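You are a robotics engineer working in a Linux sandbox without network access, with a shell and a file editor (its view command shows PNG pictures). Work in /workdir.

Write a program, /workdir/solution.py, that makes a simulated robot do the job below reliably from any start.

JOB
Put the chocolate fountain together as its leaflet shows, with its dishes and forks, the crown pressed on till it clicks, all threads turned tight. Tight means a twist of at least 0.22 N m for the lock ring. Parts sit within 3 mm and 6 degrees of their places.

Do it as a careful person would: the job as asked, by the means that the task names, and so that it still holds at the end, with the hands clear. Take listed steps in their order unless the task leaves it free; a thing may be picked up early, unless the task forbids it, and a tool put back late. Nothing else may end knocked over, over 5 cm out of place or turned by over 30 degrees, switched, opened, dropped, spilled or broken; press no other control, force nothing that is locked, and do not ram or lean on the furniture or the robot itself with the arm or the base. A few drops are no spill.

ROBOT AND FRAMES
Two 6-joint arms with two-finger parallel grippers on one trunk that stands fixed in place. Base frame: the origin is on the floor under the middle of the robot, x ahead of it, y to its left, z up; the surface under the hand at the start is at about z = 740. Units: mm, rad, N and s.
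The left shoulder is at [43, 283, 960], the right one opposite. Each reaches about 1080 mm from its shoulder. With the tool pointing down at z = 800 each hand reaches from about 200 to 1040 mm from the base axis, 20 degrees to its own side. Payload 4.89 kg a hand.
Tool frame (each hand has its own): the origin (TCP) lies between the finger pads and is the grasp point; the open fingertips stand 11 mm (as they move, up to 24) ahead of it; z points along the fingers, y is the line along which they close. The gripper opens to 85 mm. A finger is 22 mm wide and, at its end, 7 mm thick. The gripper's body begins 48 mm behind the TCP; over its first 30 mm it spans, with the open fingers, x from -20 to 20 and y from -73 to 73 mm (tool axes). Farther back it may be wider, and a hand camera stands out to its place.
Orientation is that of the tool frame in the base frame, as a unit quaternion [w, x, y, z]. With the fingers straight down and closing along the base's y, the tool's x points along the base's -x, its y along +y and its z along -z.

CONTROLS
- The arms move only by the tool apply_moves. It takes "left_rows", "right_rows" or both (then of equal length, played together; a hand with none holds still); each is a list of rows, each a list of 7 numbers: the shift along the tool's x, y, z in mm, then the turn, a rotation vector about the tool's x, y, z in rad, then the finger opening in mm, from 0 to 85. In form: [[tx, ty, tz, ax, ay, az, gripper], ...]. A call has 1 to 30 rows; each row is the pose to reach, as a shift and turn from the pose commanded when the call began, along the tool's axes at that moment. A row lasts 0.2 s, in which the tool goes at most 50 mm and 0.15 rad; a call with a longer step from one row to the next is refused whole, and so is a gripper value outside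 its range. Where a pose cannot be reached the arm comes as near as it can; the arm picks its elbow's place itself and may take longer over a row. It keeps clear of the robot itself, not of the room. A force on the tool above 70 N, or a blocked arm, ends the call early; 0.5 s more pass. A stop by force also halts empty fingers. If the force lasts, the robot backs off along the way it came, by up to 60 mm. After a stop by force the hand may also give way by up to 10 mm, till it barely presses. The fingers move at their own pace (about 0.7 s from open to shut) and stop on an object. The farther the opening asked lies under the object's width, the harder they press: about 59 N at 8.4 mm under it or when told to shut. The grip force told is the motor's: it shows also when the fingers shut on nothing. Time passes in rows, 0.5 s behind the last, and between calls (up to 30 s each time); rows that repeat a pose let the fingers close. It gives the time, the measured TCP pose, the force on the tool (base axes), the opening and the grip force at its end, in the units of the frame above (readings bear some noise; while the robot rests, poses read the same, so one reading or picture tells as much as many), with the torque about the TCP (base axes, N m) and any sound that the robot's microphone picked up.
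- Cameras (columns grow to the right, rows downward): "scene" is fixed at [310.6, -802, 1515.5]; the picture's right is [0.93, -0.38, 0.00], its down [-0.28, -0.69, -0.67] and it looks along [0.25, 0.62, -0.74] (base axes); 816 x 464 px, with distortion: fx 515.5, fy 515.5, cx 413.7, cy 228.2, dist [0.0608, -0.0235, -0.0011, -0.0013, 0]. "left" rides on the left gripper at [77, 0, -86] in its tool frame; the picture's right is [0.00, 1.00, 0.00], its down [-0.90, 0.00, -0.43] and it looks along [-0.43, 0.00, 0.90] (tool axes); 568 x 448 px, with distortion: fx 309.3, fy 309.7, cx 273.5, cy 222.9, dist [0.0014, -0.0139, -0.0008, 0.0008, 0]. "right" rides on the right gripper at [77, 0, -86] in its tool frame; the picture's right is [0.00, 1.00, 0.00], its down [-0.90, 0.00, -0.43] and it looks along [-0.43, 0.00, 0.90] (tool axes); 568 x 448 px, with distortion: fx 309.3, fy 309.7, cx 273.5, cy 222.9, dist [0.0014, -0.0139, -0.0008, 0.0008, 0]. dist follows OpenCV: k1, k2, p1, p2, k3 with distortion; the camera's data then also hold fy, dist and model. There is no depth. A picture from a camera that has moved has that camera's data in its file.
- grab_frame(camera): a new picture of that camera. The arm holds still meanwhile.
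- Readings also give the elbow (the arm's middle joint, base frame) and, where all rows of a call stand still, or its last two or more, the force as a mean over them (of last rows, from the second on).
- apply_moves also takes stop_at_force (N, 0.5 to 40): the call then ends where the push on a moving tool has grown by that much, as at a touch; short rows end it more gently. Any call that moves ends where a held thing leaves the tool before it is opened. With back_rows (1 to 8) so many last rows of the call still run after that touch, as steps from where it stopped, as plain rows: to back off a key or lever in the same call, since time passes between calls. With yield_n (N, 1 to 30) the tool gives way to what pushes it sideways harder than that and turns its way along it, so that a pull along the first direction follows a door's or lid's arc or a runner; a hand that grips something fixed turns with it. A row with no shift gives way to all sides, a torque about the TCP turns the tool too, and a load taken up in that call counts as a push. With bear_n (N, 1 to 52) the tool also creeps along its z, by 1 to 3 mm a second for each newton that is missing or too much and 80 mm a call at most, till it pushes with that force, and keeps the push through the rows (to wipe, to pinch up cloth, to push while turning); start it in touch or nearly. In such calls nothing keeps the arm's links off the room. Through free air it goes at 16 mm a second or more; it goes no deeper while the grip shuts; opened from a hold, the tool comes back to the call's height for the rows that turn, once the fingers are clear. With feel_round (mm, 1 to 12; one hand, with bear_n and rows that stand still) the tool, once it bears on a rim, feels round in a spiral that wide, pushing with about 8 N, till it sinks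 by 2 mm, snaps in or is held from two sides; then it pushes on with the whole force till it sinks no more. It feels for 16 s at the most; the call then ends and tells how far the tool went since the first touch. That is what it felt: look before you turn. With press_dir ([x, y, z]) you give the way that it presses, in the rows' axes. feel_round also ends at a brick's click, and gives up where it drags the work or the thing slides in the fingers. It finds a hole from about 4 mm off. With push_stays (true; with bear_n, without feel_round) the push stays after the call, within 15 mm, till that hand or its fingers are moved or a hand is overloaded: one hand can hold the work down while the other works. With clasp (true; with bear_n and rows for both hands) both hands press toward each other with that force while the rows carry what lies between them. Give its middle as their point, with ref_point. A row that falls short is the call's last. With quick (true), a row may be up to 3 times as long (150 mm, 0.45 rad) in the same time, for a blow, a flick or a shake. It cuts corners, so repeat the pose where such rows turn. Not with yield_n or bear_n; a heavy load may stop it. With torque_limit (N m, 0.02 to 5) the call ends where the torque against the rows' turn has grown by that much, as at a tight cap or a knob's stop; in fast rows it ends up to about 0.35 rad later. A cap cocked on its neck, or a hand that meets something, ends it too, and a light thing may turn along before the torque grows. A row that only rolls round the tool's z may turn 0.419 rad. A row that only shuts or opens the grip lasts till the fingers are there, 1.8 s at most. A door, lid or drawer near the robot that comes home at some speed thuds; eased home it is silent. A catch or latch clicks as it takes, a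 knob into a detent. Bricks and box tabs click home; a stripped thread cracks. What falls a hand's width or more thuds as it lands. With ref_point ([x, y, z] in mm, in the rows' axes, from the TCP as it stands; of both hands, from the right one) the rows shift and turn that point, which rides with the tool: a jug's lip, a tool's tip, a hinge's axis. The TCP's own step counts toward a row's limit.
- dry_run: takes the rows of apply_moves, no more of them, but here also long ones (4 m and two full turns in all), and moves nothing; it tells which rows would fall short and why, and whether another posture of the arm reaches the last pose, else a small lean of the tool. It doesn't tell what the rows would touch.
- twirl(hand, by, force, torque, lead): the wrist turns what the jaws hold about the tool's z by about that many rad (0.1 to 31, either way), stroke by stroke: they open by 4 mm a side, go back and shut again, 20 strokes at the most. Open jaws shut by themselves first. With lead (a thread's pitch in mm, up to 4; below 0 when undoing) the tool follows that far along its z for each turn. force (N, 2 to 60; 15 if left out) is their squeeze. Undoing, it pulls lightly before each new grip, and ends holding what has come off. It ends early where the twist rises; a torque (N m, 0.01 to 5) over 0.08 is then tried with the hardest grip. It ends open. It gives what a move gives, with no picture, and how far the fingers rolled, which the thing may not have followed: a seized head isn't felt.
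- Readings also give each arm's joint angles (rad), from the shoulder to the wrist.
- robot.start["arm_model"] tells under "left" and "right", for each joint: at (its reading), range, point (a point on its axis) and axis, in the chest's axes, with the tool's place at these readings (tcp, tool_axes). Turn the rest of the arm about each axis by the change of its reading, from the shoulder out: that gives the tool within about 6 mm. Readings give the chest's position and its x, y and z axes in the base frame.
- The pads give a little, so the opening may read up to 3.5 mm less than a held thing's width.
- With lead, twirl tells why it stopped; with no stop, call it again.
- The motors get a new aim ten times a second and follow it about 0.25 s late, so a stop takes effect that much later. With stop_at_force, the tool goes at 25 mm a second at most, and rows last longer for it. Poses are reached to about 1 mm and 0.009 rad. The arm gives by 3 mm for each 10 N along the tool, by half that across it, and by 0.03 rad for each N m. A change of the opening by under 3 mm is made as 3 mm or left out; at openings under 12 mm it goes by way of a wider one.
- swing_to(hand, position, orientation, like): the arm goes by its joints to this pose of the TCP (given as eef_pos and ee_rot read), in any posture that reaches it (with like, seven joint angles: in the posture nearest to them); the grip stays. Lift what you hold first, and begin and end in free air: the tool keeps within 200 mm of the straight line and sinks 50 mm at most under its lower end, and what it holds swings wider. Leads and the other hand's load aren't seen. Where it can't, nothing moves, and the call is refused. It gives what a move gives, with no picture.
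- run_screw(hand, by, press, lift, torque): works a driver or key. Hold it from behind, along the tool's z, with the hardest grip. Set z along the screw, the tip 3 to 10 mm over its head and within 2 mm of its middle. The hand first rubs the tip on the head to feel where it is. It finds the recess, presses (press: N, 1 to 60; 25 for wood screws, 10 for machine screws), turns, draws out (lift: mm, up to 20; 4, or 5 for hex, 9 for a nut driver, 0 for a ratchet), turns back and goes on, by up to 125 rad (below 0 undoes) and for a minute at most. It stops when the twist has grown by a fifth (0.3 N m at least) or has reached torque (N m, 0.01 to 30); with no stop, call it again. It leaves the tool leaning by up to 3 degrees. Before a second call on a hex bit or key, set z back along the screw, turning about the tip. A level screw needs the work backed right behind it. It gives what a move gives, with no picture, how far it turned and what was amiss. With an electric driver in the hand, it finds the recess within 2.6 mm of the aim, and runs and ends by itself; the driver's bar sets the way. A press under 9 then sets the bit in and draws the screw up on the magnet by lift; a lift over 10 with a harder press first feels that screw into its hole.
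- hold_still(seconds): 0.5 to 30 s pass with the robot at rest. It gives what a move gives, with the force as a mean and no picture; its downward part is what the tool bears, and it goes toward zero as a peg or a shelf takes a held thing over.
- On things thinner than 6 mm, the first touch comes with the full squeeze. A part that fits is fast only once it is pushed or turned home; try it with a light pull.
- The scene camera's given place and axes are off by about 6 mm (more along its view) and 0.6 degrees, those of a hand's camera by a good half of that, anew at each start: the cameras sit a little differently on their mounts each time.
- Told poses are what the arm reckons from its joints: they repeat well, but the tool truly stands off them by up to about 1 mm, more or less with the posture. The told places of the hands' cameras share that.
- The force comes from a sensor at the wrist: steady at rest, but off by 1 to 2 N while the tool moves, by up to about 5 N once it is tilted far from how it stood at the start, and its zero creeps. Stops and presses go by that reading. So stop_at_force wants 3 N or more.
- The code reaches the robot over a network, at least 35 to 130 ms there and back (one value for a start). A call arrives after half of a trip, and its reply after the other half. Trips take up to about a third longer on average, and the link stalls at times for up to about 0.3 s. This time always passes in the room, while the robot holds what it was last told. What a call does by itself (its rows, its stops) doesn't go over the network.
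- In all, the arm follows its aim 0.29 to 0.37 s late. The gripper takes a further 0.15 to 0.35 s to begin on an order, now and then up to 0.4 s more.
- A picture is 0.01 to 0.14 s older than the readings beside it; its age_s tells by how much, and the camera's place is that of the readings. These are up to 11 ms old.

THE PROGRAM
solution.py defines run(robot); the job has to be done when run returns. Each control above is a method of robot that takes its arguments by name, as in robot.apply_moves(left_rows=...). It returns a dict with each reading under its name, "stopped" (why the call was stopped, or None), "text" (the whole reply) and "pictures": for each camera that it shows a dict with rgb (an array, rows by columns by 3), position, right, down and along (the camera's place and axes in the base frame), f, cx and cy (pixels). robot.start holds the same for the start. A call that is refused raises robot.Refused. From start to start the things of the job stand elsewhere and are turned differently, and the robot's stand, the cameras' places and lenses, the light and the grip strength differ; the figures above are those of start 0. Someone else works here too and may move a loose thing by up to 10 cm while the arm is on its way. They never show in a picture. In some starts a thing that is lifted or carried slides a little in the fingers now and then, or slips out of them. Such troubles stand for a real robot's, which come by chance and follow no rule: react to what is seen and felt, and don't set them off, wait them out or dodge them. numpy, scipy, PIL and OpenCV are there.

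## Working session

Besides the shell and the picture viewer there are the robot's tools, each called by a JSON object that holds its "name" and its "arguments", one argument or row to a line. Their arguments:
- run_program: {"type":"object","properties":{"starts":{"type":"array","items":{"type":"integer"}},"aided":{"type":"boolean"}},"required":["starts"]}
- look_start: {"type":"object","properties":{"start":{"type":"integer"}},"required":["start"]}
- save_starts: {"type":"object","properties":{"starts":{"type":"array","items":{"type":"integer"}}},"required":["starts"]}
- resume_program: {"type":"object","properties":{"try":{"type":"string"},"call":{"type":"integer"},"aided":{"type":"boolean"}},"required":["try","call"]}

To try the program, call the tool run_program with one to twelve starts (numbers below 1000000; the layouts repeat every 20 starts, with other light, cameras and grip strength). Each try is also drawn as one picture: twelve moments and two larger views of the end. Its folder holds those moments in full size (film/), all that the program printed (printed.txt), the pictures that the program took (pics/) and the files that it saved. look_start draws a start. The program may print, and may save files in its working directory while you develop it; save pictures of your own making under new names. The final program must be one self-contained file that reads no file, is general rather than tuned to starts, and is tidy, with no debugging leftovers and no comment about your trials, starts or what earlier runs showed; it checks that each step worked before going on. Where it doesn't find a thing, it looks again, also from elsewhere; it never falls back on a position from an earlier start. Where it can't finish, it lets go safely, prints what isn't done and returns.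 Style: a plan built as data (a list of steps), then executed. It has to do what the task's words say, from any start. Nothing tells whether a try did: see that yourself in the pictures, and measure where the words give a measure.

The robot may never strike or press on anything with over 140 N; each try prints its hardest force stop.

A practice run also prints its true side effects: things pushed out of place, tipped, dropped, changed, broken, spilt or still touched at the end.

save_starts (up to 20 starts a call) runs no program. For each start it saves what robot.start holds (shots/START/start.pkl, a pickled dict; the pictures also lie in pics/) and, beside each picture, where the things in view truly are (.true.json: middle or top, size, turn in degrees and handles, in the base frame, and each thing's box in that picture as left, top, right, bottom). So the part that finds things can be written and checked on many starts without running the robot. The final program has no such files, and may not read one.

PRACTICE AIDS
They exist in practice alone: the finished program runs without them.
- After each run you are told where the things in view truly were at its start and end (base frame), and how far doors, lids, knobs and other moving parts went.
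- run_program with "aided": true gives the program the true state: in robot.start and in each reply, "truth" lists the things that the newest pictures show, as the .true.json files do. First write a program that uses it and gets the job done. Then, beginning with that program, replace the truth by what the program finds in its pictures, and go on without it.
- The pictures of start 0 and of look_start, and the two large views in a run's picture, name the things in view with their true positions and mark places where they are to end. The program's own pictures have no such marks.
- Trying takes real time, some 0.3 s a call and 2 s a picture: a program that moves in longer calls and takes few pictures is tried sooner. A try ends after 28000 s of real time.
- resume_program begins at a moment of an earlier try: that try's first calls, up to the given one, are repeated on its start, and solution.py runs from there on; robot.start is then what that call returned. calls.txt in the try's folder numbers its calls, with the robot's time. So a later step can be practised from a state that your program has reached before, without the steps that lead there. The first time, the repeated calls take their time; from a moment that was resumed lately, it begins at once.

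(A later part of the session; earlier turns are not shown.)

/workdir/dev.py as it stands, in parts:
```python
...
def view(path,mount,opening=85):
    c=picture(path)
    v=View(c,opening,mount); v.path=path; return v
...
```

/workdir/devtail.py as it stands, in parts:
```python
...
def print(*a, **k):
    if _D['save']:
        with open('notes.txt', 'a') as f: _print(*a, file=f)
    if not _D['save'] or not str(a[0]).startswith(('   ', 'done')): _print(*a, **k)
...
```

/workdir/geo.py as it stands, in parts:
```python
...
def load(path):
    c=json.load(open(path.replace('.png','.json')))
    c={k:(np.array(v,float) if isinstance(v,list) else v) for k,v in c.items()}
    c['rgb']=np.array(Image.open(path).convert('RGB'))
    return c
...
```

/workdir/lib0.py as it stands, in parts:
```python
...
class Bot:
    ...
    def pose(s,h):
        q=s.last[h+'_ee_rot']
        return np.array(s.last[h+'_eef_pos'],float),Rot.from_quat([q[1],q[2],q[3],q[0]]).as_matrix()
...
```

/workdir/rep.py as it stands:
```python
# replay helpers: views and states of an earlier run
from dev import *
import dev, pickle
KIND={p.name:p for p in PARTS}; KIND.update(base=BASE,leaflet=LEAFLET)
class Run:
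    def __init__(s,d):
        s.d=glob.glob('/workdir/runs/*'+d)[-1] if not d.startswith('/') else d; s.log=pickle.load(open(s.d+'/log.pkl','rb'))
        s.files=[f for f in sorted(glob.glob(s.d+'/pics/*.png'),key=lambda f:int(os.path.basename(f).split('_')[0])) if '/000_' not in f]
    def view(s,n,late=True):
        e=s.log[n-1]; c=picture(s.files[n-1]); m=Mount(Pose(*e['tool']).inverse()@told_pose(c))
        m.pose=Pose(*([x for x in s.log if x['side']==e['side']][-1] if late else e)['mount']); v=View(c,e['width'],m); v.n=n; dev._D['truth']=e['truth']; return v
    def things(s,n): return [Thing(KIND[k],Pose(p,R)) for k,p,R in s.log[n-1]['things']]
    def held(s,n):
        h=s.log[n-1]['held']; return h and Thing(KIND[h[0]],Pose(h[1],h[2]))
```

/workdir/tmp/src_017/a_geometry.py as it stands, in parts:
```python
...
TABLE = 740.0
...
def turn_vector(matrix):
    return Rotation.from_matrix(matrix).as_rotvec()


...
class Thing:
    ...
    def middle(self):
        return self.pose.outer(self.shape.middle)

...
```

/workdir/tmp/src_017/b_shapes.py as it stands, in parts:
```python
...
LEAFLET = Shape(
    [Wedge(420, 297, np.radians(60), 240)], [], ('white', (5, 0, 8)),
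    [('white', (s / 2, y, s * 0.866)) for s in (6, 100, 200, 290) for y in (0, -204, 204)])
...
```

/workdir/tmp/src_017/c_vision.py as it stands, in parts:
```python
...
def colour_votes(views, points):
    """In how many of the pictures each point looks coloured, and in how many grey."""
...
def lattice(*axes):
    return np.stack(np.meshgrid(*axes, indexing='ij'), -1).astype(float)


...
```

{"name": "run_program", "arguments": {
  "starts": [310,311,312,313,314,315,316,317],
  "aided": true
}}

```text
start 310: the program ran to its end; ended at 573 s after 218 calls; force stops 0; side effects: none; picture: runs/019_start310/film.png
truly, at the start (base frame, mm): fountain base middle [566.0, -103.0, 794.0], turned -89.0 degrees; dip dish middle [348.0, -206.0, 757.0], turned 18.0 degrees; dip dish middle [603.0, -481.0, 757.0], turned 175.0 degrees; steel basin middle [548.0, 113.0, 756.0], turned -87.0 degrees; plastic auger middle [671.0, 47.0, 797.0], turned -91.0 degrees; steel tower middle [724.0, -111.0, 806.0], turned -103.0 degrees; large tier middle [811.0, 108.0, 757.0], turned -21.0 degrees; medium tier middle [706.0, -317.0, 756.0], turned -81.0 degrees; small tier middle [708.0, -472.0, 755.0], turned -94.0 degrees; dipping fork middle [398.0, -343.0, 746.0], turned 165.0 degrees; dipping fork middle [504.0, -389.0, 746.0], turned 169.0 degrees; dipping fork middle [565.0, -365.0, 746.0], turned 179.0 degrees; dipping fork middle [612.0, -308.0, 746.0], turned -166.0 degrees; lock ring middle [498.0, -567.0, 747.0], turned 166.0 degrees; fountain crown middle [689.0, -608.0, 752.0], turned -41.0 degrees; short red candle middle [546.0, 266.0, 771.0], turned -90.0 degrees
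truly, at the end (base frame, mm): fountain base middle [566.0, -104.0, 794.0], turned -89.0 degrees; dip dish middle [500.0, -189.0, 773.0], turned 48.0 degrees; dip dish middle [496.0, -22.0, 773.0], turned 160.0 degrees; steel basin middle [566.0, -104.0, 818.0], turned -83.0 degrees; plastic auger middle [557.0, -102.0, 895.0], turned -100.0 degrees; steel tower middle [649.0, -103.0, 857.0], turned -103.0 degrees; large tier middle [811.0, 108.0, 757.0], turned -21.0 degrees; medium tier middle [706.0, -317.0, 756.0], turned -81.0 degrees; small tier middle [708.0, -472.0, 755.0], turned -94.0 degrees; dipping fork middle [398.0, -343.0, 746.0], turned 165.0 degrees; dipping fork middle [499.0, -380.0, 746.0], turned -11.0 degrees; dipping fork middle [568.0, -366.0, 746.0], turned 176.0 degrees; dipping fork middle [612.0, -308.0, 746.0], turned -166.0 degrees; lock ring middle [566.0, -104.0, 812.0], turned 178.0 degrees; fountain crown middle [689.0, -608.0, 752.0], turned -41.0 degrees
  the lock ring slipped out of the fingers
  the lock ring is not where it was
  the lock ring is not where it was
  the tower slipped out of the fingers
  there is no free place to look from
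Stopped: the tower is nowhere to be seen. Not done: tower over the auger; large tier onto the tower; medium tier onto the tower; small tier onto the tower; crown onto the tower; crown pressed till it clicks; fork 1 into its holder; fork 2 into its holder; fork 3 into its holder; fork 4 into its holder; all looked over

start 311: the program ran to its end; ended at 675 s after 283 calls; force stops 0; side effects: none; picture: runs/019_start311/film.png
truly, at the start (base frame, mm): fountain base middle [601.0, -105.0, 794.0], turned -178.0 degrees; dip dish middle [750.0, -604.0, 757.0], turned 176.0 degrees; dip dish middle [474.0, -341.0, 757.0], turned -161.0 degrees; steel basin middle [604.0, 137.0, 756.0], turned -110.0 degrees; plastic auger middle [800.0, 17.0, 797.0], turned -104.0 degrees; steel tower middle [803.0, -128.0, 806.0], turned -119.0 degrees; large tier middle [803.0, 156.0, 757.0], turned 109.0 degrees; medium tier middle [801.0, -270.0, 756.0], turned -84.0 degrees; small tier middle [548.0, -548.0, 755.0], turned 140.0 degrees; dipping fork middle [547.0, -320.0, 746.0], turned 178.0 degrees; dipping fork middle [615.0, -327.0, 746.0], turned -175.0 degrees; dipping fork middle [661.0, -330.0, 746.0], turned -179.0 degrees; dipping fork middle [720.0, -340.0, 746.0], turned 177.0 degrees; lock ring middle [768.0, -475.0, 747.0], turned -17.0 degrees; fountain crown middle [865.0, -471.0, 752.0], turned -33.0 degrees; candle cup middle [578.0, 283.0, 753.0], turned 0.0 degrees
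truly, at the end (base frame, mm): fountain base middle [600.0, -105.0, 794.0], turned -179.0 degrees; dip dish middle [516.0, -39.0, 773.0], turned 170.0 degrees; dip dish middle [682.0, -35.0, 773.0], turned -116.0 degrees; steel basin middle [600.0, -104.0, 818.0], turned -105.0 degrees; plastic auger middle [600.0, -105.0, 891.0], turned -104.0 degrees; steel tower middle [601.0, -105.0, 885.0], turned -120.0 degrees; large tier middle [601.0, -105.0, 858.0], turned 109.0 degrees; medium tier middle [601.0, -105.0, 889.0], turned -77.0 degrees; small tier middle [601.0, -105.0, 918.0], turned -175.0 degrees; dipping fork middle [696.0, -141.0, 834.0], turned -108.0 degrees; dipping fork middle [507.0, -144.0, 834.0], turned -27.0 degrees; dipping fork middle [508.0, -187.0, 834.0], turned -15.0 degrees; dipping fork middle [696.0, -183.0, 834.0], turned 32.0 degrees; lock ring middle [600.0, -105.0, 812.0], turned -85.0 degrees; fountain crown middle [601.0, -105.0, 953.0], turned -33.0 degrees
  the dish slipped out of the fingers
  the basin slipped out of the fingers

start 312: the program ran to its end; ended at 812 s after 410 calls; force stops 0; side effects: none; picture: runs/019_start312/film.png
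truly, at the start (base frame, mm): fountain base middle [688.0, 32.0, 794.0], turned -80.0 degrees; dip dish middle [634.0, -479.0, 757.0], turned 97.0 degrees; dip dish middle [701.0, -393.0, 757.0], turned 25.0 degrees; steel basin middle [720.0, 272.0, 756.0], turned -89.0 degrees; plastic auger middle [856.0, 191.0, 797.0], turned -87.0 degrees; steel tower middle [844.0, 254.0, 806.0], turned -106.0 degrees; large tier middle [964.0, 271.0, 757.0], turned -21.0 degrees; medium tier middle [812.0, -413.0, 756.0], turned -16.0 degrees; small tier middle [876.0, -8.0, 755.0], turned 78.0 degrees; dipping fork middle [627.0, -250.0, 746.0], turned 172.0 degrees; dipping fork middle [669.0, -244.0, 746.0], turned -179.0 degrees; dipping fork middle [845.0, -141.0, 746.0], turned 175.0 degrees; dipping fork middle [731.0, -232.0, 746.0], turned 165.0 degrees; lock ring middle [557.0, -157.0, 747.0], turned -129.0 degrees; fountain crown middle [972.0, -367.0, 752.0], turned -158.0 degrees; candle cup middle [628.0, 383.0, 753.0], turned 0.0 degrees
truly, at the end (base frame, mm): fountain base middle [688.0, 32.0, 794.0], turned -80.0 degrees; dip dish middle [636.0, -62.0, 773.0], turned -172.0 degrees; dip dish middle [606.0, 101.0, 773.0], turned 11.0 degrees; steel basin middle [734.0, 179.0, 801.0], turned -50.0 degrees; plastic auger middle [856.0, 191.0, 797.0], turned -87.0 degrees; steel tower middle [844.0, 254.0, 806.0], turned -106.0 degrees; large tier middle [964.0, 271.0, 757.0], turned -21.0 degrees; medium tier middle [812.0, -413.0, 756.0], turned -16.0 degrees; small tier middle [876.0, -8.0, 755.0], turned 78.0 degrees; dipping fork middle [627.0, -250.0, 746.0], turned 172.0 degrees; dipping fork middle [669.0, -244.0, 746.0], turned -179.0 degrees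; dipping fork middle [845.0, -141.0, 746.0], turned 175.0 degrees; dipping fork middle [731.0, -232.0, 746.0], turned 165.0 degrees; lock ring middle [557.0, -157.0, 747.0], turned -129.0 degrees; fountain crown middle [972.0, -367.0, 752.0], turned -158.0 degrees
  the dish slipped out of the fingers
  the basin slipped out of the fingers
  the basin slipped out of the fingers
  there is no free place to look from
  there is no free place to look from
  there is no free place to look from
  there is no free place to look from
  there is no free place to look from
  there is no free place to look from
Stopped: there is no free place to look from. Not done: basin over the boss; lock ring onto the boss; lock ring turned tight; auger onto the drive pin; tower over the auger; large tier onto the tower; medium tier onto the tower; small tier onto the tower; crown onto the tower; crown pressed till it clicks; fork 1 into its holder; fork 2 into its holder; fork 3 into its holder; fork 4 into its holder; all looked over

start 313: the program ran to its end; ended at 410 s after 148 calls; force stops 0; side effects: none; picture: runs/019_start313/film.png
truly, at the start (base frame, mm): fountain base middle [484.0, 77.0, 794.0], turned -16.0 degrees; dip dish middle [740.0, 13.0, 757.0], turned -174.0 degrees; dip dish middle [482.0, -369.0, 757.0], turned -72.0 degrees; steel basin middle [547.0, 313.0, 756.0], turned -89.0 degrees; plastic auger middle [678.0, 272.0, 797.0], turned -66.0 degrees; steel tower middle [671.0, 337.0, 806.0], turned -17.0 degrees; large tier middle [884.0, 292.0, 757.0], turned -7.0 degrees; medium tier middle [718.0, -179.0, 756.0], turned -177.0 degrees; small tier middle [719.0, -424.0, 755.0], turned -100.0 degrees; dipping fork middle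 [415.0, -153.0, 746.0], turned -173.0 degrees; dipping fork middle [539.0, -197.0, 746.0], turned -180.0 degrees; dipping fork middle [576.0, -161.0, 746.0], turned -173.0 degrees; dipping fork middle [620.0, -169.0, 746.0], turned -174.0 degrees; lock ring middle [616.0, -285.0, 747.0], turned -155.0 degrees; fountain crown middle [767.0, -319.0, 752.0], turned -26.0 degrees; short red candle middle [546.0, 466.0, 771.0], turned -90.0 degrees
truly, at the end (base frame, mm): fountain base middle [483.0, 77.0, 794.0], turned -16.0 degrees; dip dish middle [544.0, -12.0, 773.0], turned -99.0 degrees; dip dish middle [384.0, 34.0, 773.0], turned -41.0 degrees; steel basin middle [484.0, 77.0, 818.0], turned -90.0 degrees; plastic auger middle [620.0, 247.0, 751.0], turned -24.0 degrees; steel tower middle [671.0, 337.0, 806.0], turned -17.0 degrees; large tier middle [884.0, 292.0, 757.0], turned -7.0 degrees; medium tier middle [718.0, -179.0, 756.0], turned -177.0 degrees; small tier middle [719.0, -424.0, 755.0], turned -100.0 degrees; dipping fork middle [415.0, -153.0, 746.0], turned -173.0 degrees; dipping fork middle [539.0, -197.0, 746.0], turned -180.0 degrees; dipping fork middle [576.0, -161.0, 746.0], turned -173.0 degrees; dipping fork middle [620.0, -169.0, 746.0], turned -174.0 degrees; lock ring middle [483.0, 77.0, 812.0], turned -143.0 degrees; fountain crown middle [767.0, -319.0, 752.0], turned -26.0 degrees
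  the basin slipped out of the fingers
  the lock ring is not where it was
  the auger slipped out of the fingers
  there is no free place to look from
Stopped: there is no way to take the auger. Not done: auger onto the drive pin; tower over the auger; large tier onto the tower; medium tier onto the tower; small tier onto the tower; crown onto the tower; crown pressed till it clicks; fork 1 into its holder; fork 2 into its holder; fork 3 into its holder; fork 4 into its holder; all looked over

start 314: the program ran to its end; ended at 651 s after 282 calls; force stops 0; side effects: none; picture: runs/019_start314/film.png
truly, at the start (base frame, mm): fountain base middle [651.0, 13.0, 794.0], turned -98.0 degrees; dip dish middle [804.0, -302.0, 757.0], turned -73.0 degrees; dip dish middle [586.0, -454.0, 757.0], turned -30.0 degrees; steel basin middle [601.0, 248.0, 756.0], turned -89.0 degrees; plastic auger middle [758.0, 231.0, 797.0], turned -52.0 degrees; steel tower middle [839.0, 211.0, 806.0], turned 39.0 degrees; large tier middle [866.0, 318.0, 757.0], turned -90.0 degrees; medium tier middle [402.0, -171.0, 756.0], turned 22.0 degrees; small tier middle [810.0, -186.0, 755.0], turned -16.0 degrees; dipping fork middle [524.0, -207.0, 746.0], turned 154.0 degrees; dipping fork middle [621.0, -215.0, 746.0], turned 167.0 degrees; dipping fork middle [679.0, -221.0, 746.0], turned 178.0 degrees; dipping fork middle [728.0, -217.0, 746.0], turned 169.0 degrees; lock ring middle [773.0, -410.0, 747.0], turned -80.0 degrees; fountain crown middle [908.0, -380.0, 752.0], turned -16.0 degrees; candle cup middle [578.0, 383.0, 753.0], turned 0.0 degrees
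truly, at the end (base frame, mm): fountain base middle [651.0, 13.0, 794.0], turned -98.0 degrees; dip dish middle [572.0, -59.0, 773.0], turned -53.0 degrees; dip dish middle [594.0, 104.0, 773.0], turned -64.0 degrees; steel basin middle [650.0, 12.0, 818.0], turned -90.0 degrees; plastic auger middle [650.0, 13.0, 891.0], turned -52.0 degrees; steel tower middle [650.0, 13.0, 885.0], turned 39.0 degrees; large tier middle [650.0, 13.0, 858.0], turned -121.0 degrees; medium tier middle [650.0, 12.0, 889.0], turned 25.0 degrees; small tier middle [650.0, 13.0, 918.0], turned -6.0 degrees; dipping fork middle [524.0, -207.0, 746.0], turned 154.0 degrees; dipping fork middle [608.0, -213.0, 746.0], turned -173.0 degrees; dipping fork middle [658.0, -229.0, 746.0], turned 24.0 degrees; dipping fork middle [728.0, -217.0, 746.0], turned 169.0 degrees; lock ring middle [651.0, 13.0, 812.0], turned -77.0 degrees; fountain crown middle [771.0, -97.0, 761.0], turned 51.0 degrees
  the dish slipped out of the fingers
  the dish slipped out of the fingers
  the large tier slipped out of the fingers
  the medium tier slipped out of the fingers
  the small tier slipped out of the fingers
  there is no free place to look from
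  the crown slipped out of the fingers
  there is no free place to look from
Stopped: there is no way to take the crown. Not done: crown onto the tower; crown pressed till it clicks; fork 1 into its holder; fork 2 into its holder; fork 3 into its holder; fork 4 into its holder; all looked over

start 315: the program ran to its end; ended at 866 s after 375 calls; force stops 0; side effects: none; picture: runs/019_start315/film.png
truly, at the start (base frame, mm): fountain base middle [455.0, 20.0, 794.0], turned 5.0 degrees; dip dish middle [458.0, -427.0, 757.0], turned -178.0 degrees; dip dish middle [629.0, -365.0, 757.0], turned 89.0 degrees; steel basin middle [528.0, 256.0, 756.0], turned -15.0 degrees; plastic auger middle [732.0, 190.0, 797.0], turned -61.0 degrees; steel tower middle [716.0, -7.0, 806.0], turned -44.0 degrees; large tier middle [840.0, 289.0, 757.0], turned 68.0 degrees; medium tier middle [710.0, -177.0, 756.0], turned -102.0 degrees; small tier middle [717.0, -294.0, 755.0], turned -89.0 degrees; dipping fork middle [466.0, -232.0, 746.0], turned -177.0 degrees; dipping fork middle [521.0, -242.0, 746.0], turned 179.0 degrees; dipping fork middle [576.0, -189.0, 746.0], turned -178.0 degrees; dipping fork middle [616.0, -197.0, 746.0], turned -172.0 degrees; lock ring middle [557.0, -455.0, 747.0], turned -135.0 degrees; fountain crown middle [907.0, -325.0, 752.0], turned -89.0 degrees; short red candle middle [546.0, 416.0, 771.0], turned -90.0 degrees
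truly, at the end (base frame, mm): fountain base middle [455.0, 20.0, 794.0], turned 4.0 degrees; dip dish middle [542.0, -42.0, 773.0], turned 151.0 degrees; dip dish middle [377.0, -55.0, 773.0], turned -154.0 degrees; steel basin middle [454.0, 20.0, 818.0], turned -11.0 degrees; plastic auger middle [455.0, 20.0, 891.0], turned -56.0 degrees; steel tower middle [455.0, 19.0, 885.0], turned -44.0 degrees; large tier middle [456.0, 19.0, 858.0], turned 105.0 degrees; medium tier middle [455.0, 19.0, 889.0], turned -102.0 degrees; small tier middle [456.0, 20.0, 918.0], turned -80.0 degrees; dipping fork middle [464.0, -232.0, 746.0], turned -176.0 degrees; dipping fork middle [477.0, -231.0, 746.0], turned 4.0 degrees; dipping fork middle [358.0, 50.0, 834.0], turned 57.0 degrees; dipping fork middle [355.0, 92.0, 834.0], turned 60.0 degrees; fountain crown middle [455.0, 19.0, 953.0], turned -89.0 degrees
  the dish slipped out of the fingers
  the dish is not where it was
  the dish is not where it was
  the dish is not where it was
  the dish is not where it was
  the dish is not where it was
  the basin slipped out of the fingers
  the lock ring slipped out of the fingers
  the auger slipped out of the fingers
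  the large tier slipped out of the fingers
  the small tier slipped out of the fingers
Stopped: there is no way to take the fork. Not done: fork 3 into its holder; fork 4 into its holder; all looked over

start 316: the program ran to its end; ended at 302 s after 145 calls; force stops 0; side effects: none; picture: runs/019_start316/film.png
truly, at the start (base frame, mm): fountain base middle [541.0, -75.0, 794.0], turned -92.0 degrees; dip dish middle [448.0, -425.0, 757.0], turned 79.0 degrees; dip dish middle [341.0, -173.0, 757.0], turned 143.0 degrees; steel basin middle [617.0, 175.0, 756.0], turned -96.0 degrees; plastic auger middle [735.0, 42.0, 797.0], turned -69.0 degrees; steel tower middle [740.0, -54.0, 806.0], turned 39.0 degrees; large tier middle [846.0, 188.0, 757.0], turned -88.0 degrees; medium tier middle [719.0, -307.0, 756.0], turned -86.0 degrees; small tier middle [656.0, -568.0, 755.0], turned 57.0 degrees; dipping fork middle [429.0, -309.0, 746.0], turned -162.0 degrees; dipping fork middle [496.0, -304.0, 746.0], turned 164.0 degrees; dipping fork middle [577.0, -285.0, 746.0], turned -172.0 degrees; dipping fork middle [631.0, -321.0, 746.0], turned 170.0 degrees; lock ring middle [616.0, -460.0, 747.0], turned 54.0 degrees; fountain crown middle [715.0, -430.0, 752.0], turned 119.0 degrees; short red candle middle [546.0, 316.0, 771.0], turned -90.0 degrees
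truly, at the end (base frame, mm): fountain base middle [541.0, -75.0, 794.0], turned -92.0 degrees; dip dish middle [475.0, 9.0, 773.0], turned 63.0 degrees; dip dish middle [471.0, -156.0, 773.0], turned 159.0 degrees; steel basin middle [541.0, -76.0, 818.0], turned -92.0 degrees; plastic auger middle [735.0, 42.0, 797.0], turned -69.0 degrees; steel tower middle [740.0, -54.0, 806.0], turned 39.0 degrees; large tier middle [846.0, 188.0, 757.0], turned -88.0 degrees; medium tier middle [719.0, -307.0, 756.0], turned -86.0 degrees; small tier middle [656.0, -568.0, 755.0], turned 57.0 degrees; dipping fork middle [429.0, -309.0, 746.0], turned -162.0 degrees; dipping fork middle [496.0, -304.0, 746.0], turned 164.0 degrees; dipping fork middle [579.0, -284.0, 746.0], turned -174.0 degrees; dipping fork middle [631.0, -321.0, 746.0], turned 170.0 degrees; lock ring middle [568.0, -299.0, 756.0], turned 67.0 degrees; fountain crown middle [715.0, -430.0, 752.0], turned 119.0 degrees
  the lock ring is not where it was
  the lock ring slipped out of the fingers
Stopped: the lock ring is nowhere to be seen. Not done: lock ring onto the boss; lock ring turned tight; auger onto the drive pin; tower over the auger; large tier onto the tower; medium tier onto the tower; small tier onto the tower; crown onto the tower; crown pressed till it clicks; fork 1 into its holder; fork 2 into its holder; fork 3 into its holder; fork 4 into its holder; all looked over

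start 317: the program ran to its end; ended at 1008 s after 368 calls; force stops 1, the hardest at 80 N; side effects: none; picture: runs/019_start317/film.png
truly, at the start (base frame, mm): fountain base middle [457.0, 12.0, 794.0], turned -96.0 degrees; dip dish middle [610.0, -479.0, 757.0], turned 155.0 degrees; dip dish middle [435.0, -376.0, 757.0], turned -105.0 degrees; steel basin middle [603.0, 278.0, 756.0], turned -101.0 degrees; plastic auger middle [655.0, 86.0, 797.0], turned -70.0 degrees; steel tower middle [716.0, -51.0, 806.0], turned 177.0 degrees; large tier middle [848.0, 262.0, 757.0], turned -17.0 degrees; medium tier middle [738.0, -182.0, 756.0], turned -91.0 degrees; small tier middle [690.0, -293.0, 755.0], turned -98.0 degrees; dipping fork middle [391.0, -209.0, 746.0], turned 160.0 degrees; dipping fork middle [462.0, -221.0, 746.0], turned 178.0 degrees; dipping fork middle [498.0, -222.0, 746.0], turned -179.0 degrees; dipping fork middle [577.0, -254.0, 746.0], turned 168.0 degrees; lock ring middle [823.0, -377.0, 747.0], turned 42.0 degrees; fountain crown middle [766.0, -463.0, 752.0], turned -102.0 degrees; short red candle middle [546.0, 416.0, 771.0], turned -90.0 degrees
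truly, at the end (base frame, mm): fountain base middle [457.0, 12.0, 794.0], turned -96.0 degrees; dip dish middle [382.0, -63.0, 781.0], turned 45.0 degrees; dip dish middle [397.0, 101.0, 773.0], turned -135.0 degrees; steel basin middle [456.0, 11.0, 818.0], turned -98.0 degrees; plastic auger middle [461.0, 43.0, 830.0], turned -95.0 degrees; steel tower middle [716.0, -51.0, 806.0], turned 177.0 degrees; large tier middle [848.0, 262.0, 757.0], turned -17.0 degrees; medium tier middle [738.0, -182.0, 756.0], turned -91.0 degrees; small tier middle [690.0, -293.0, 755.0], turned -98.0 degrees; dipping fork middle [391.0, -209.0, 746.0], turned 160.0 degrees; dipping fork middle [460.0, -221.0, 746.0], turned 178.0 degrees; dipping fork middle [502.0, -155.0, 746.0], turned -133.0 degrees; dipping fork middle [577.0, -254.0, 746.0], turned 168.0 degrees; lock ring middle [457.0, 12.0, 812.0], turned 126.0 degrees; fountain crown middle [766.0, -463.0, 752.0], turned -102.0 degrees
  the dish slipped out of the fingers
  the dish is not where it was
  the dish is not where it was
  the dish is not where it was
  the dish does not go onto its seat
  the dish is not where it was
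  the auger slipped out of the fingers
  there is no free place to look from
  a move was stopped: stopped in row 1 (left hand): the force on the tool passed its limit at 80 N (the readings are from after the stop); the commanded pose is now the measured one
Stopped: the auger is nowhere to be seen. Not done: auger onto the drive pin; tower over the auger; large tier onto the tower; medium tier onto the tower; small tier onto the tower; crown onto the tower; crown pressed till it clicks; fork 1 into its holder; fork 2 into its holder; fork 3 into its holder; fork 4 into its holder; all looked over
```

```bash
cd /workdir; for s in 310 311 312 313 314 315 316 317; do echo == $s; grep -E "DROP|LANDED|^  [a-z]|TRUTH" runs/019_start$s/notes.txt | grep -v slipped | cut -c1-190; done
```

```text
== 310
    DROP lock ring row 5 of 16 at [ 537.8 -302.3  880.8] from [ 498.  -567.   746.7] base [ 566.8 -103.9  740. ]
    TRUTH elsewhere dipping fork [499.0, -380.0, 746.0] 90 believed [ 503.7 -389.2  746.3] pic 32 tool [ 514.1 -236.2 1028. ]
    LANDED lock ring [([544.0, -345.0, 753.0], 15)] #32
    TRUTH elsewhere lock ring [544.0, -345.0, 753.0] 15 believed [ 545.4 -348.4  746.7] pic 34 tool [ 541.  -347.3  809.2]
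  the lock ring is not where it was
    TRUTH elsewhere lock ring [544.0, -345.0, 753.0] 15 believed [ 544.6 -345.4  746.7] pic 37 tool [ 539.8 -344.   809.5]
  the lock ring is not where it was
    TRUTH elsewhere lock ring [544.0, -345.0, 753.0] 15 believed [ 544.5 -345.7  746.7] pic 41 tool [ 540.6 -344.5  808.9]
    DROP tower row 4 of 10 at [ 586.5 -104.8 1114.1] from [ 724.6 -111.3  805.8] base [ 566.5 -104.1  740. ]
  there is no free place to look from
    LANDED tower [([649.0, -103.0, 857.0], 76)] #54
== 311
    DROP dish row 7 of 22 at [ 646.  -353.1  869.3] from [ 750.9 -604.2  757.5] base [ 600.8 -104.6  740. ]
    TRUTH elsewhere dipping fork [728.0, -327.0, 746.0] 90 believed [ 720.  -338.7  746.3] pic 23 tool [ 585.6 -289.8 1028.1]
    LANDED dish [([701.0, -425.0, 757.0], 0), ([681.0, -35.0, 773.0], 0)] #23
    DROP basin row 0 of 10 at [640.9 111.5 875.2] from [604.1 136.6 755.7] base [ 601.1 -104.9  740. ]
    LANDED basin [([609.0, 114.0, 756.0], 0)] #31
== 312
    DROP basin row 6 of 11 at [643.5  39.7 907.9] from [725.8 275.4 755.8] base [687.2  32.  740. ]
    LANDED basin [([734.0, 179.0, 801.0], 62)] #35
  there is no free place to look from
  there is no free place to look from
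  there is no free place to look from
  there is no free place to look from
  there is no free place to look from
  there is no free place to look from
== 313
    DROP basin row 1 of 10 at [450.9 156.9 890.4] from [547.6 312.4 755.8] base [483.7  76.7 740. ]
    LANDED basin [([515.0, 254.0, 756.0], 0)] #27
    TRUTH elsewhere lock ring [567.0, -323.0, 747.0] 0 believed [ 614.8 -285.3  746.7] pic 33 tool [ 613.  -285.6  807.6]
  the lock ring is not where it was
    DROP auger row 3 of 11 at [548.2 141.  979.3] from [677.9 272.  797. ] base [483.2  76.2 740. ]
  there is no free place to look from
    LANDED auger [([620.0, 247.0, 751.0], 90)] #44
== 314
    DROP dish row 1 of 18 at [ 587.  -313.6  838.9] from [ 585.  -453.3  757.5] base [650.3  12.9 740. ]
    LANDED dish [([804.0, -302.0, 757.0], 0), ([588.0, -374.0, 757.0], 0)] #19
    DROP dish row 4 of 10 at [ 641.  -131.5  827. ] from [ 802.6 -301.5  757.5] base [650.4  13.5 740. ]
    TRUTH elsewhere dipping fork [658.0, -229.0, 746.0] 90 believed [ 677.8 -220.6  746.3] pic 27 tool [ 567.   -98.6 1028.4]
    TRUTH elsewhere dipping fork [608.0, -213.0, 746.0] 90 believed [ 620.4 -214.6  746.3] pic 27 tool [ 567.   -98.6 1028.4]
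    LANDED dish [([680.0, -202.0, 757.0], 0), ([594.0, 104.0, 773.0], 0)] #27
    DROP large tier row 2 of 15 at [785.9 207.9 926.6] from [865.1 317.9 757. ] base [649.7  12.5 740. ]
    LANDED large tier [([822.0, 251.0, 757.0], 0)] #53
    DROP medium tier row 0 of 13 at [ 471.7 -138.   885.5] from [ 401.  -169.5  756. ] base [649.9  12.5 740. ]
    LANDED medium tier [([436.0, -155.0, 756.0], 0)] #61
    DROP small tier row 8 of 14 at [ 709.2  -61.3 1018.7] from [ 808.9 -185.3  755. ] base [649.1  13.2 740. ]
  there is no free place to look from
    LANDED small tier [([856.0, -229.0, 755.0], 0)] #69
    DROP crown row 9 of 17 at [ 694.6  -65.1 1006.9] from [ 906.  -378.9  752.4] base [649.5  13.3 740. ]
  there is no free place to look from
    LANDED crown [([771.0, -97.0, 761.0], 80)] #83
== 315
    DROP dish row 4 of 12 at [ 482.6 -182.9  827.7] from [ 628.4 -364.   757.5] base [454.9  20.  740. ]
    TRUTH elsewhere dipping fork [484.0, -232.0, 746.0] 90 believed [ 520.4 -241.7  746.3] pic 19 tool [ 411.7 -148.1 1027.7]
    LANDED dish [([458.0, -427.0, 757.0], 0), ([510.0, -247.0, 763.0], 18)] #19
  the dish is not where it was
    TRUTH elsewhere dip dish [510.0, -247.0, 763.0] 18 believed [ 512.7 -247.   757.5] pic 29 tool [ 512.8 -246.8  829.3]
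  the dish is not where it was
    TRUTH elsewhere dip dish [510.0, -247.0, 763.0] 18 believed [ 512.7 -247.2  757.5] pic 33 tool [ 512.8 -247.   828.8]
  the dish is not where it was
    TRUTH elsewhere dip dish [510.0, -247.0, 763.0] 18 believed [ 512.8 -246.9  757.5] pic 37 tool [ 512.1 -246.7  829. ]
  the dish is not where it was
    TRUTH elsewhere dip dish [510.0, -247.0, 763.0] 18 believed [ 512.6 -247.   757.5] pic 41 tool [ 512.8 -246.9  829.2]
  the dish is not where it was
    DROP basin row 0 of 11 at [473.9 203.4 907.7] from [527.5 256.9 755.8] base [455.2  20.5 740. ]
    LANDED basin [([524.0, 254.0, 756.0], 0)] #56
    DROP lock ring row 6 of 17 at [ 494.7 -169.6  885. ] from [ 557.1 -454.5  746.7] base [454.1  20.7 740. ]
    TRUTH elsewhere dipping fork [477.0, -231.0, 746.0] 90 believed [ 484.  -231.5  746.3] pic 64 tool [ 450.5 -123.9 1028.6]
    LANDED lock ring [([522.0, -213.0, 747.0], 0)] #64
    DROP auger row 1 of 12 at [620.1 122.7 950.8] from [730.4 190.9 797. ] base [454.4  19.8 740. ]
    LANDED auger [([675.0, 155.0, 797.0], 0)] #74
    DROP large tier row 7 of 17 at [574.9 110.9 985.1] from [838.2 289.2 757. ] base [454.1  21.8 740. ]
    LANDED large tier [([619.0, 164.0, 757.0], 0)] #86
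    DROP small tier row 2 of 16 at [ 622.6 -181.3  907.8] from [ 716.1 -292.7  755. ] base [454.2  20.3 740. ]
    TRUTH elsewhere dipping fork [595.0, -203.0, 746.0] 90 believed [ 615.7 -196.5  746.3] pic 98 tool [ 555.2 -153.6 1028.7]
    TRUTH elsewhere dipping fork [595.0, -203.0, 746.0] 90 believed [ 577.3 -188.7  746.3] pic 98 tool [ 555.2 -153.6 1028.7]
    LANDED small tier [([678.0, -221.0, 755.0], 0)] #98
== 316
    TRUTH elsewhere lock ring [567.0, -437.0, 747.0] 0 believed [ 616.6 -459.9  746.7] pic 32 tool [ 615.8 -458.7  806.1]
  the lock ring is not where it was
    DROP lock ring row 3 of 13 at [ 553.2 -239.9  878. ] from [ 567.3 -436.7  746.7] base [541.3 -75.8 740. ]
    LANDED lock ring [([568.0, -299.0, 756.0], 22)] #37
== 317
    DROP dish row 8 of 23 at [ 487.3 -142.8  904.2] from [ 610.2 -478.4  757.5] base [457.1  11.6 740. ]
    TRUTH elsewhere dipping fork [460.0, -221.0, 746.0] 90 believed [ 498.2 -221.2  746.3] pic 19 tool [ 436.1  -99.4 1028.2]
    LANDED dish [([596.0, -148.0, 757.0], 180), ([435.0, -376.0, 757.0], 0)] #19
    TRUTH elsewhere dip dish [596.0, -148.0, 757.0] 180 believed [ 593.1 -141.9  757.5] pic 33 tool [ 434.3 -377.2  828.5]
  the dish is not where it was
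    TRUTH elsewhere dip dish [596.0, -148.0, 757.0] 180 believed [ 589.6 -148.5  757.5] pic 40 tool [ 589.  -147.6  828.4]
  the dish is not where it was
    TRUTH elsewhere dip dish [596.0, -148.0, 757.0] 180 believed [ 589.3 -148.5  757.5] pic 44 tool [ 589.2 -148.5  828.5]
  the dish is not where it was
    TRUTH elsewhere dip dish [596.0, -148.0, 757.0] 180 believed [ 589.3 -148.2  757.5] pic 48 tool [ 589.1 -148.5  828. ]
  the dish does not go onto its seat
    TRUTH elsewhere dip dish [592.0, -149.0, 757.0] 180 believed [ 585.4 -146.8  757.5] pic 57 tool [ 585.3 -146.5  773.2]
  the dish is not where it was
    TRUTH elsewhere dip dish [592.0, -149.0, 757.0] 180 believed [ 586.5 -151.3  757.5] pic 61 tool [ 586.9 -151.7  773.6]
    DROP auger row 3 of 9 at [ 484.5   22.2 1000. ] from [655.2  86.  797. ] base [456.6  11.9 740. ]
  there is no free place to look from
    LANDED auger [([461.0, 43.0, 830.0], 80)] #78
  a move was stopped: stopped in row 1 (left hand): the force on the tool passed its limit at 80 N (the readings are from after the stop); the commanded pose is now the measured one
```

```bash
cd /workdir; sed -n '/DROP auger/,$p' runs/019_start317/notes.txt | cut -c1-220 | head -30; tail -25 runs/019_start317/calls.txt | head -5; python3 - <<'EOF'
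import pickle,numpy as np
np.set_printoptions(precision=1,suppress=True)
L=pickle.load(open('/workdir/runs/019_start317/log.pkl','rb'))
for e in L[76:100]: print(e['n'],e['side'],e['tool'][0],e['tool'][1][:,2])
EOF
```

```text
    DROP auger row 3 of 9 at [ 484.5   22.2 1000. ] from [655.2  86.  797. ] base [456.6  11.9 740. ]
  the auger slipped out of the fingers
  there is no free place to look from
    LANDED auger [([461.0, 43.0, 830.0], 80)] #78
    inspect auger [993.8 470.7 751. ]
    inspect auger [611.  525.5 751. ]
    inspect auger [995.4 439.3 751. ]
    inspect auger [992.8 492.  751. ]
    inspect auger [559.3 590.8 751. ]
    inspect auger [607.6 596.3 751. ]
    inspect auger [993.  459.1 751. ]
    inspect auger [1003.  483.  751.]
    said t=786 [959.2 457.1 897.4] w 85.3 F [0.4, -0.4, 0.2] ['stops so far: 1, the hardest at 80 N', 'stopped in row 1 (left hand): the force on the tool passed its limit at 80 N (the readings are from after the stop); 
  a move was stopped: stopped in row 1 (left hand): the force on the tool passed its limit at 80 N (the readings are from after the stop); the commanded pose is now the measured one
    said t=789 [ 850.9  457.2 1010. ] w 85.3 F [0.2, 0.8, 0.1] ['stops so far: 1, the hardest at 80 N']
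    said t=790 [ 848.2  457.  1005.9] w 85.3 F [-0.7, 0.3, 0.6] ['stops so far: 1, the hardest at 80 N']
    said t=793 [869.7 302.  962.6] w 85.3 F [0.6, -0.1, -0.5] ['stops so far: 1, the hardest at 80 N']
    TOOLDIFF [-1.3 -0.3  0.3]
    inspect auger [978.7 337.  751. ]
    said t=804 [929.3 337.  895.6] w 85.3 F [-0.4, 0.5, 0.6] ['stops so far: 1, the hardest at 80 N']
    said t=806 [935.8 361.6 894.8] w 85.3 F [-0.6, 0.0, 0.2] ['stops so far: 1, the hardest at 80 N']
    said t=810 [803.4 547.1 962.1] w 85.3 F [-0.6, 0.2, 1.2] ['stops so far: 1, the hardest at 80 N']
    said t=813 [803.9 367.5 962.5] w 85.3 F [0.3, 0.3, 0.0] ['stops so far: 1, the hardest at 80 N']
    inspect auger [982.3 259.7 751. ]
    said t=831 [933.1 259.1 894.6] w 85.3 F [-0.2, 0.4, 0.7] ['stops so far: 1, the hardest at 80 N']
    said t=833 [940.  284.9 894.6] w 85.3 F [-0.9, -0.4, 0.6] ['stops so far: 1, the hardest at 80 N']
    said t=839 [ 419.9  211.2 1078.5] w 85.3 F [-0.4, 0.6, 0.0] ['stops so far: 1, the hardest at 80 N']
    said t=842 [ 670.5  211.3 1079.6] w 85.3 F [-0.4, 0.4, 0.6] ['stops so far: 1, the hardest at 80 N']
    said t=844 [ 670.5  -58.4 1078.6] w 85.3 F [-0.3, 0.9, 0.9] ['stops so far: 1, the hardest at 80 N']
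    said t=847 [ 420.4  -58.2 1078.8] w 85.3 F [-0.6, 0.6, 0.1] ['stops so far: 1, the hardest at 80 N']
344 922.4 s apply_moves
345 922.5 s grab_frame
346 925.1 s apply_moves
347 925.2 s grab_frame
348 927.7 s apply_moves
77 right [655.   85.6 841.9] [-0.  0. -1.]
78 left [ 420.5  211.8 1079.5] [ 0. -0. -1.]
79 left [ 670.2  212.1 1078.9] [ 0.2 -0.1 -1. ]
80 left [ 669.9  -58.7 1078.5] [ 0.2 -0.1 -1. ]
81 left [ 420.2  -58.6 1079.9] [ 0. -0. -1.]
82 right [ 420.1 -507.2 1080.5] [ 0. -0. -1.]
83 right [ 669.6 -506.8 1080.2] [ 0.2 -0.1 -1. ]
84 right [ 669.3 -207.4 1080. ] [ 0.2 -0.1 -1. ]
85 right [ 419.8 -208.1 1079.7] [ 0. -0. -1.]
86 left [949.9 447.3 893. ] [ 0.1  0.1 -1. ]
87 left [949.8 447.7 893.4] [ 0.1  0.1 -1. ]
88 left [605.7 524.  902.3] [-0.2 -0.1 -1. ]
89 left [610.6 574.2 894.6] [-0.  -0.1 -1. ]
90 left [944.9 439.6 893.3] [ 0.1  0.  -1. ]
91 left [951.5 415.4 893.7] [ 0.1  0.  -1. ]
92 left [949.3 468.4 893.9] [ 0.1  0.  -1. ]
93 left [949.4 468.  894.3] [ 0.1  0.  -1. ]
94 left [ 388.6  367.9 1078.7] [ 0.1  0.1 -1. ]
95 left [ 639.1  368.1 1079.6] [ 0.2  0.1 -1. ]
96 left [ 639.    98.  1079.5] [ 0.2  0.1 -1. ]
97 left [ 389.5   98.  1079.1] [ 0.1  0.1 -1. ]
98 right [ 389.9 -351.5 1080.2] [ 0.1  0.  -1. ]
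99 right [ 640.2 -352.1 1079.6] [ 0.2  0.1 -1. ]
100 right [ 639.9  -52.3 1079.8] [ 0.2  0.1 -1. ]
```

```bash
cd /workdir; ls runs/019_start317/pics | sed -n '150,200p' | tr '\n' ' '; python3 - <<'EOF'
import pickle,numpy as np
np.set_printoptions(precision=1,suppress=True)
L=pickle.load(open('/workdir/runs/019_start317/log.pkl','rb'))
print([(k,p) for k,p,R in L[92]['things'] if k in('leaflet',)])
print([(t['name'],t['centre'],t.get('size')) for t in L[78]['truth'] if t['centre'][1]>300])
EOF
cat mont.py; grep leaflet runs/019_start317/notes.txt
```

```text
239_right.png 244_right.json 244_right.png 246_right.json 246_right.png 253_right.json 253_right.png 255_right.json 255_right.png 259_right.json 259_right.png 266_left.json 266_left.png 268_left.json 268_left.png 270_left.json 270_left.png 272_left.json 272_left.png 275_right.json 275_right.png 277_right.json 277_right.png 280_right.json 280_right.png 282_right.json 282_right.png 286_left.json 286_left.png 288_left.json 288_left.png 290_left.json 290_left.png 292_left.json 292_left.png 294_left.json 294_left.png 296_left.json 296_left.png 298_left.json 298_left.png 300_left.json 300_left.png 302_left.json 302_left.png 305_left.json 305_left.png 307_left.json 307_left.png 309_left.json 309_left.png [('leaflet', array([805.7, -89.2, 740. ])), ('leaflet', array([797.5, 753.5, 740. ]))]
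[('short red candle', [546.0, 416.0, 771.0], [14.0, 14.0, 53.0])]
import sys
from PIL import Image, ImageDraw
def mont(files,out,cols=3,scale=1.0,rot=False,crop=None):
    ims=[Image.open(f).convert('RGB') for f in files]
    if crop: ims=[i.crop(crop) for i in ims]
    if rot: ims=[i.rotate(180) for i in ims]
    ims=[i.resize((int(i.width*scale),int(i.height*scale)),Image.LANCZOS) for i in ims]
    w=max(i.width for i in ims);h=max(i.height for i in ims)
    W=Image.new('RGB',(w*cols,h*((len(ims)+cols-1)//cols)))
    for k,i in enumerate(ims):
        ImageDraw.Draw(i).text((3,3),files[k].split('/')[-1],fill=(255,255,0))
        W.paste(i,((k%cols)*w,(k//cols)*h))
    W.save(out)
if __name__=='__main__':
    mont(sys.argv[5:],sys.argv[1],int(sys.argv[2]),float(sys.argv[3]),sys.argv[4]=='r')
    leaflet 0.36 [808.4 -82.1 740. ] True
    leaflet 0.27 [798.2 753.7 740. ] True
    leaflet 0.16 [1079.6  -21.   740. ] False
    leaflet 0.16 [ 806.5 -231.1  740. ] False
    leaflet 0.1 [809.9  89.  740. ] False
    leaflet 0.08 [991.8 149.3 740. ] False
    leaflet 0.38 [803.8 -87.5 740. ] True
    leaflet 0.34 [797.8 753.7 740. ] True
    leaflet 0.13 [1075.2  -50.8  740. ] False
    leaflet 0.13 [802.9  81.  740. ] False
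    leaflet 0.09 [ 801.1 -218.4  740. ] False
    leaflet 0.08 [1000.1 -369.9  740. ] False
    leaflet 0.46 [805.7 -89.2 740. ] True
    leaflet 0.37 [797.5 753.5 740. ] True
    leaflet 0.24 [808.6  80.9 740. ] False
    leaflet 0.16 [ 804.2 -221.2  740. ] False
    leaflet 0.11 [1079.8  -50.8  740. ] False
    leaflet 0.07 [1004.6 -379.3  740. ] False
```

```bash
cd /workdir; P=runs/019_start317/pics; python3 mont.py tmp/m.png 2 0.9 r $P/268_left.png $P/270_left.png $P/300_left.png $P/307_left.png
```

```text
(no output)
```

View /workdir/tmp/m.png

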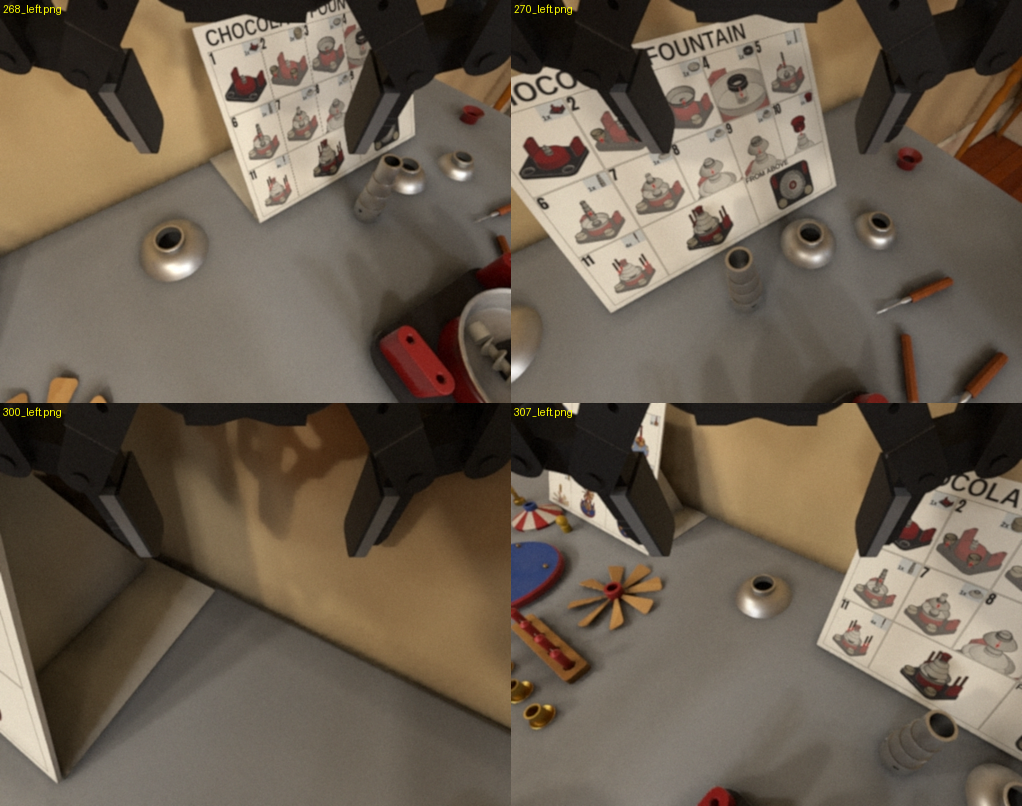

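```bash
cd /workdir; cat dev.py | head -60; cat py; cat > tmp/t23.py <<'EOF'
from rep import *
import glob
for d in sorted(glob.glob('/workdir/runs/018*')+glob.glob('/workdir/runs/019*')+glob.glob('/workdir/runs/017*219')+glob.glob('/workdir/runs/016*218')):
    r=Run(d); views=[r.view(n) for n in range(1,17)]
    th=r.things(17); lf=[t for t in th if t.shape is LEAFLET]
    out=[]
    for ys in (range(-560,-380,20),range(-380,-200,20),range(200,380,20),range(380,520,20)):
        pts=lattice(range(850,1300,3),ys,[TABLE])
        c,g=colour_votes(views,pts)
        c,g=c.sum((1,2)),g.sum((1,2))
        k=np.argmax(np.cumsum((g-c)/(g+c+1)))
        out.append((int(pts[k,0,0,0]),int((g+c)[k])))
    print(d[-3:],[(t.pose.p[:2].round(),round(np.degrees(turn_vector(t.pose.R)[2]))) for t in lf],out,'max part x',round(max(t.middle[0]+t.shape.radius for t in th if t.shape is not LEAFLET)))
EOF
cd tmp; ../py t23.py
```

```text
# offline helpers
import json,glob,sys,time,os
import numpy as np, cv2
from PIL import Image
np.set_printoptions(precision=2,suppress=True,linewidth=200)
exec(''.join(open(f).read() for f in sorted(glob.glob('/workdir/src/*.py')))+open('/workdir/devtail.py').read())
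_D['save']=False; _D['keep']=True
_c,_s=np.cos(0.444),np.sin(0.444)
NOM=Pose([76.8,0,-85.5],np.array([[0,1,0],[-_c,0,-_s],[-_s,0,_c]]).T)
def picture(path):
    c=json.load(open(path.replace('.png','.json'))); c['rgb']=np.array(Image.open(path).convert('RGB')); return c
def view(path,mount,opening=85):
    c=picture(path)
    v=View(c,opening,mount); v.path=path; return v
def survey(s):
    d=glob.glob('/workdir/runs/0[01][09]_start%d'%(100+s))[0]
    F=[f for f in sorted(glob.glob(d+'/pics/*.png')) if '000_' not in f]
    M={'left':Mount(NOM),'right':Mount(NOM)}
    V=[view(f,M['left' if 'left' in f else 'right']) for f in F]
    T={}
    for tag,w,tr in json.load(open(d+'/seen.json')):
        for t in tr or []: T[(t['name'],tuple(t['centre']))]=t
    return V,list(T.values()),M
def overlay(v,things,sc=1.0,covers=(),mask=False,crop=None):
    im=v.rgb.astype(np.uint8).copy()
    if mask: im[v.free_depth<500]=im[v.free_depth<500]//2+np.array([0,0,70],np.uint8)
    im=cv2.resize(im,None,fx=sc,fy=sc,interpolation=cv2.INTER_CUBIC); c=None
    for t in things:
        P,_,_=v.edges_of(t,[x for x in covers if x is not t])
        for p in v.project(P): cv2.circle(im,tuple(np.round(((p+.5)*sc-.5)*4).astype(int)),2,(0,255,0),-1,cv2.LINE_AA,2)
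    if crop:
        m=(v.project(things[0].middle[None])[0]+.5)*sc; im=cv2.getRectSubPix(im,(crop,crop),(float(m[0]),float(m[1])))
    return im[::-1,::-1]
def sheet(ims,cols,out='/workdir/tmp/m.png'):
    ims=[np.dstack([i]*3) if i.ndim==2 else i for i in ims]
    while len(ims)%cols: ims.append(ims[0]*0)
    Image.fromarray(np.vstack([np.hstack(ims[i:i+cols]) for i in range(0,len(ims),cols)]).astype(np.uint8)).save(out)
#!/bin/bash
PYTHONPATH=/workdir:$PYTHONPATH exec python3 "$@"
218 [(array([847., -52.]), 2)] [(1297, 10), (1297, 27), (1297, 29), (1297, 7)] max part x 912
219 [(array([898., -78.]), -2), (array([899., 754.]), 0)] [(1297, 10), (1297, 28), (1096, 39), (1297, 7)] max part x 978
300 [(array([ 897., -131.]), 1), (array([897., 702.]), 0)] [(1297, 10), (1297, 31), (1297, 19), (1297, 7)] max part x 947
301 [(array([ 943., -112.]), 1), (array([948., 703.]), 0)] [(1297, 10), (1297, 33), (1180, 19), (1297, 7)] max part x 1044
302 [(array([ 899., -194.]), 1), (array([898., 652.]), 0)] [(1297, 14), (1297, 40), (1297, 15), (1297, 7)] max part x 1010
303 [(array([943., -84.]), 2), (array([948., 704.]), 0)] [(1297, 10), (1297, 32), (1297, 23), (1297, 7)] max part x 940
304 [(array([850., -31.]), 2)] [(1297, 10), (1297, 25), (1297, 33), (1285, 10)] max part x 975
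305 [(array([900., -31.]), -3)] [(1285, 10), (1297, 23), (1297, 32), (1297, 17)] max part x 1035
306 [(array([ 848., -194.]), -1), (array([847., 652.]), 0)] [(1297, 12), (1297, 36), (1297, 18), (1297, 7)] max part x 917
307 [(array([ 946., -165.]), 0), (array([947., 702.]), 0)] [(1297, 12), (1297, 29), (1297, 19), (1297, 7)] max part x 956
308 [(array([947., 653.]), 0), (array([ 950., -158.]), 1)] [(1297, 11), (1297, 34), (1297, 17), (1297, 7)] max part x 1013
309 [(array([ 797., -274.]), 1), (array([797., 601.]), 0)] [(1297, 17), (1297, 37), (1297, 19), (1297, 7)] max part x 841
310 [(array([ 802., -216.]), 1), (array([797., 601.]), 0)] [(1297, 15), (1297, 38), (1297, 14), (1297, 7)] max part x 867
311 [(array([ 895., -175.]), 0), (array([898., 653.]), 0)] [(1297, 13), (1297, 38), (1297, 13), (1297, 7)] max part x 889
312 [(array([954., -79.]), -1), (array([950., 755.]), 0)] [(1297, 9), (1297, 28), (1297, 27), (1297, 7)] max part x 1021
313 [(array([795., -25.]), -1), (array([798., 803.]), 0)] [(1297, 11), (1297, 29), (1297, 32), (1264, 13)] max part x 940
314 [(array([ 891., -108.]), 1), (array([897., 752.]), 0)] [(1297, 9), (1297, 26), (1297, 27), (1297, 7)] max part x 931
315 [(array([796., -52.]), -1), (array([797., 754.]), 0)] [(1297, 11), (1297, 38), (1297, 32), (1297, 9)] max part x 931
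316 [(array([ 803., -186.]), -2), (array([799., 651.]), 0)] [(1297, 16), (1297, 40), (1297, 16), (1297, 7)] max part x 903
317 [(array([806., -89.]), 0), (array([798., 754.]), 0)] [(1297, 10), (1297, 30), (1108, 27), (1297, 10)] max part x 905
```

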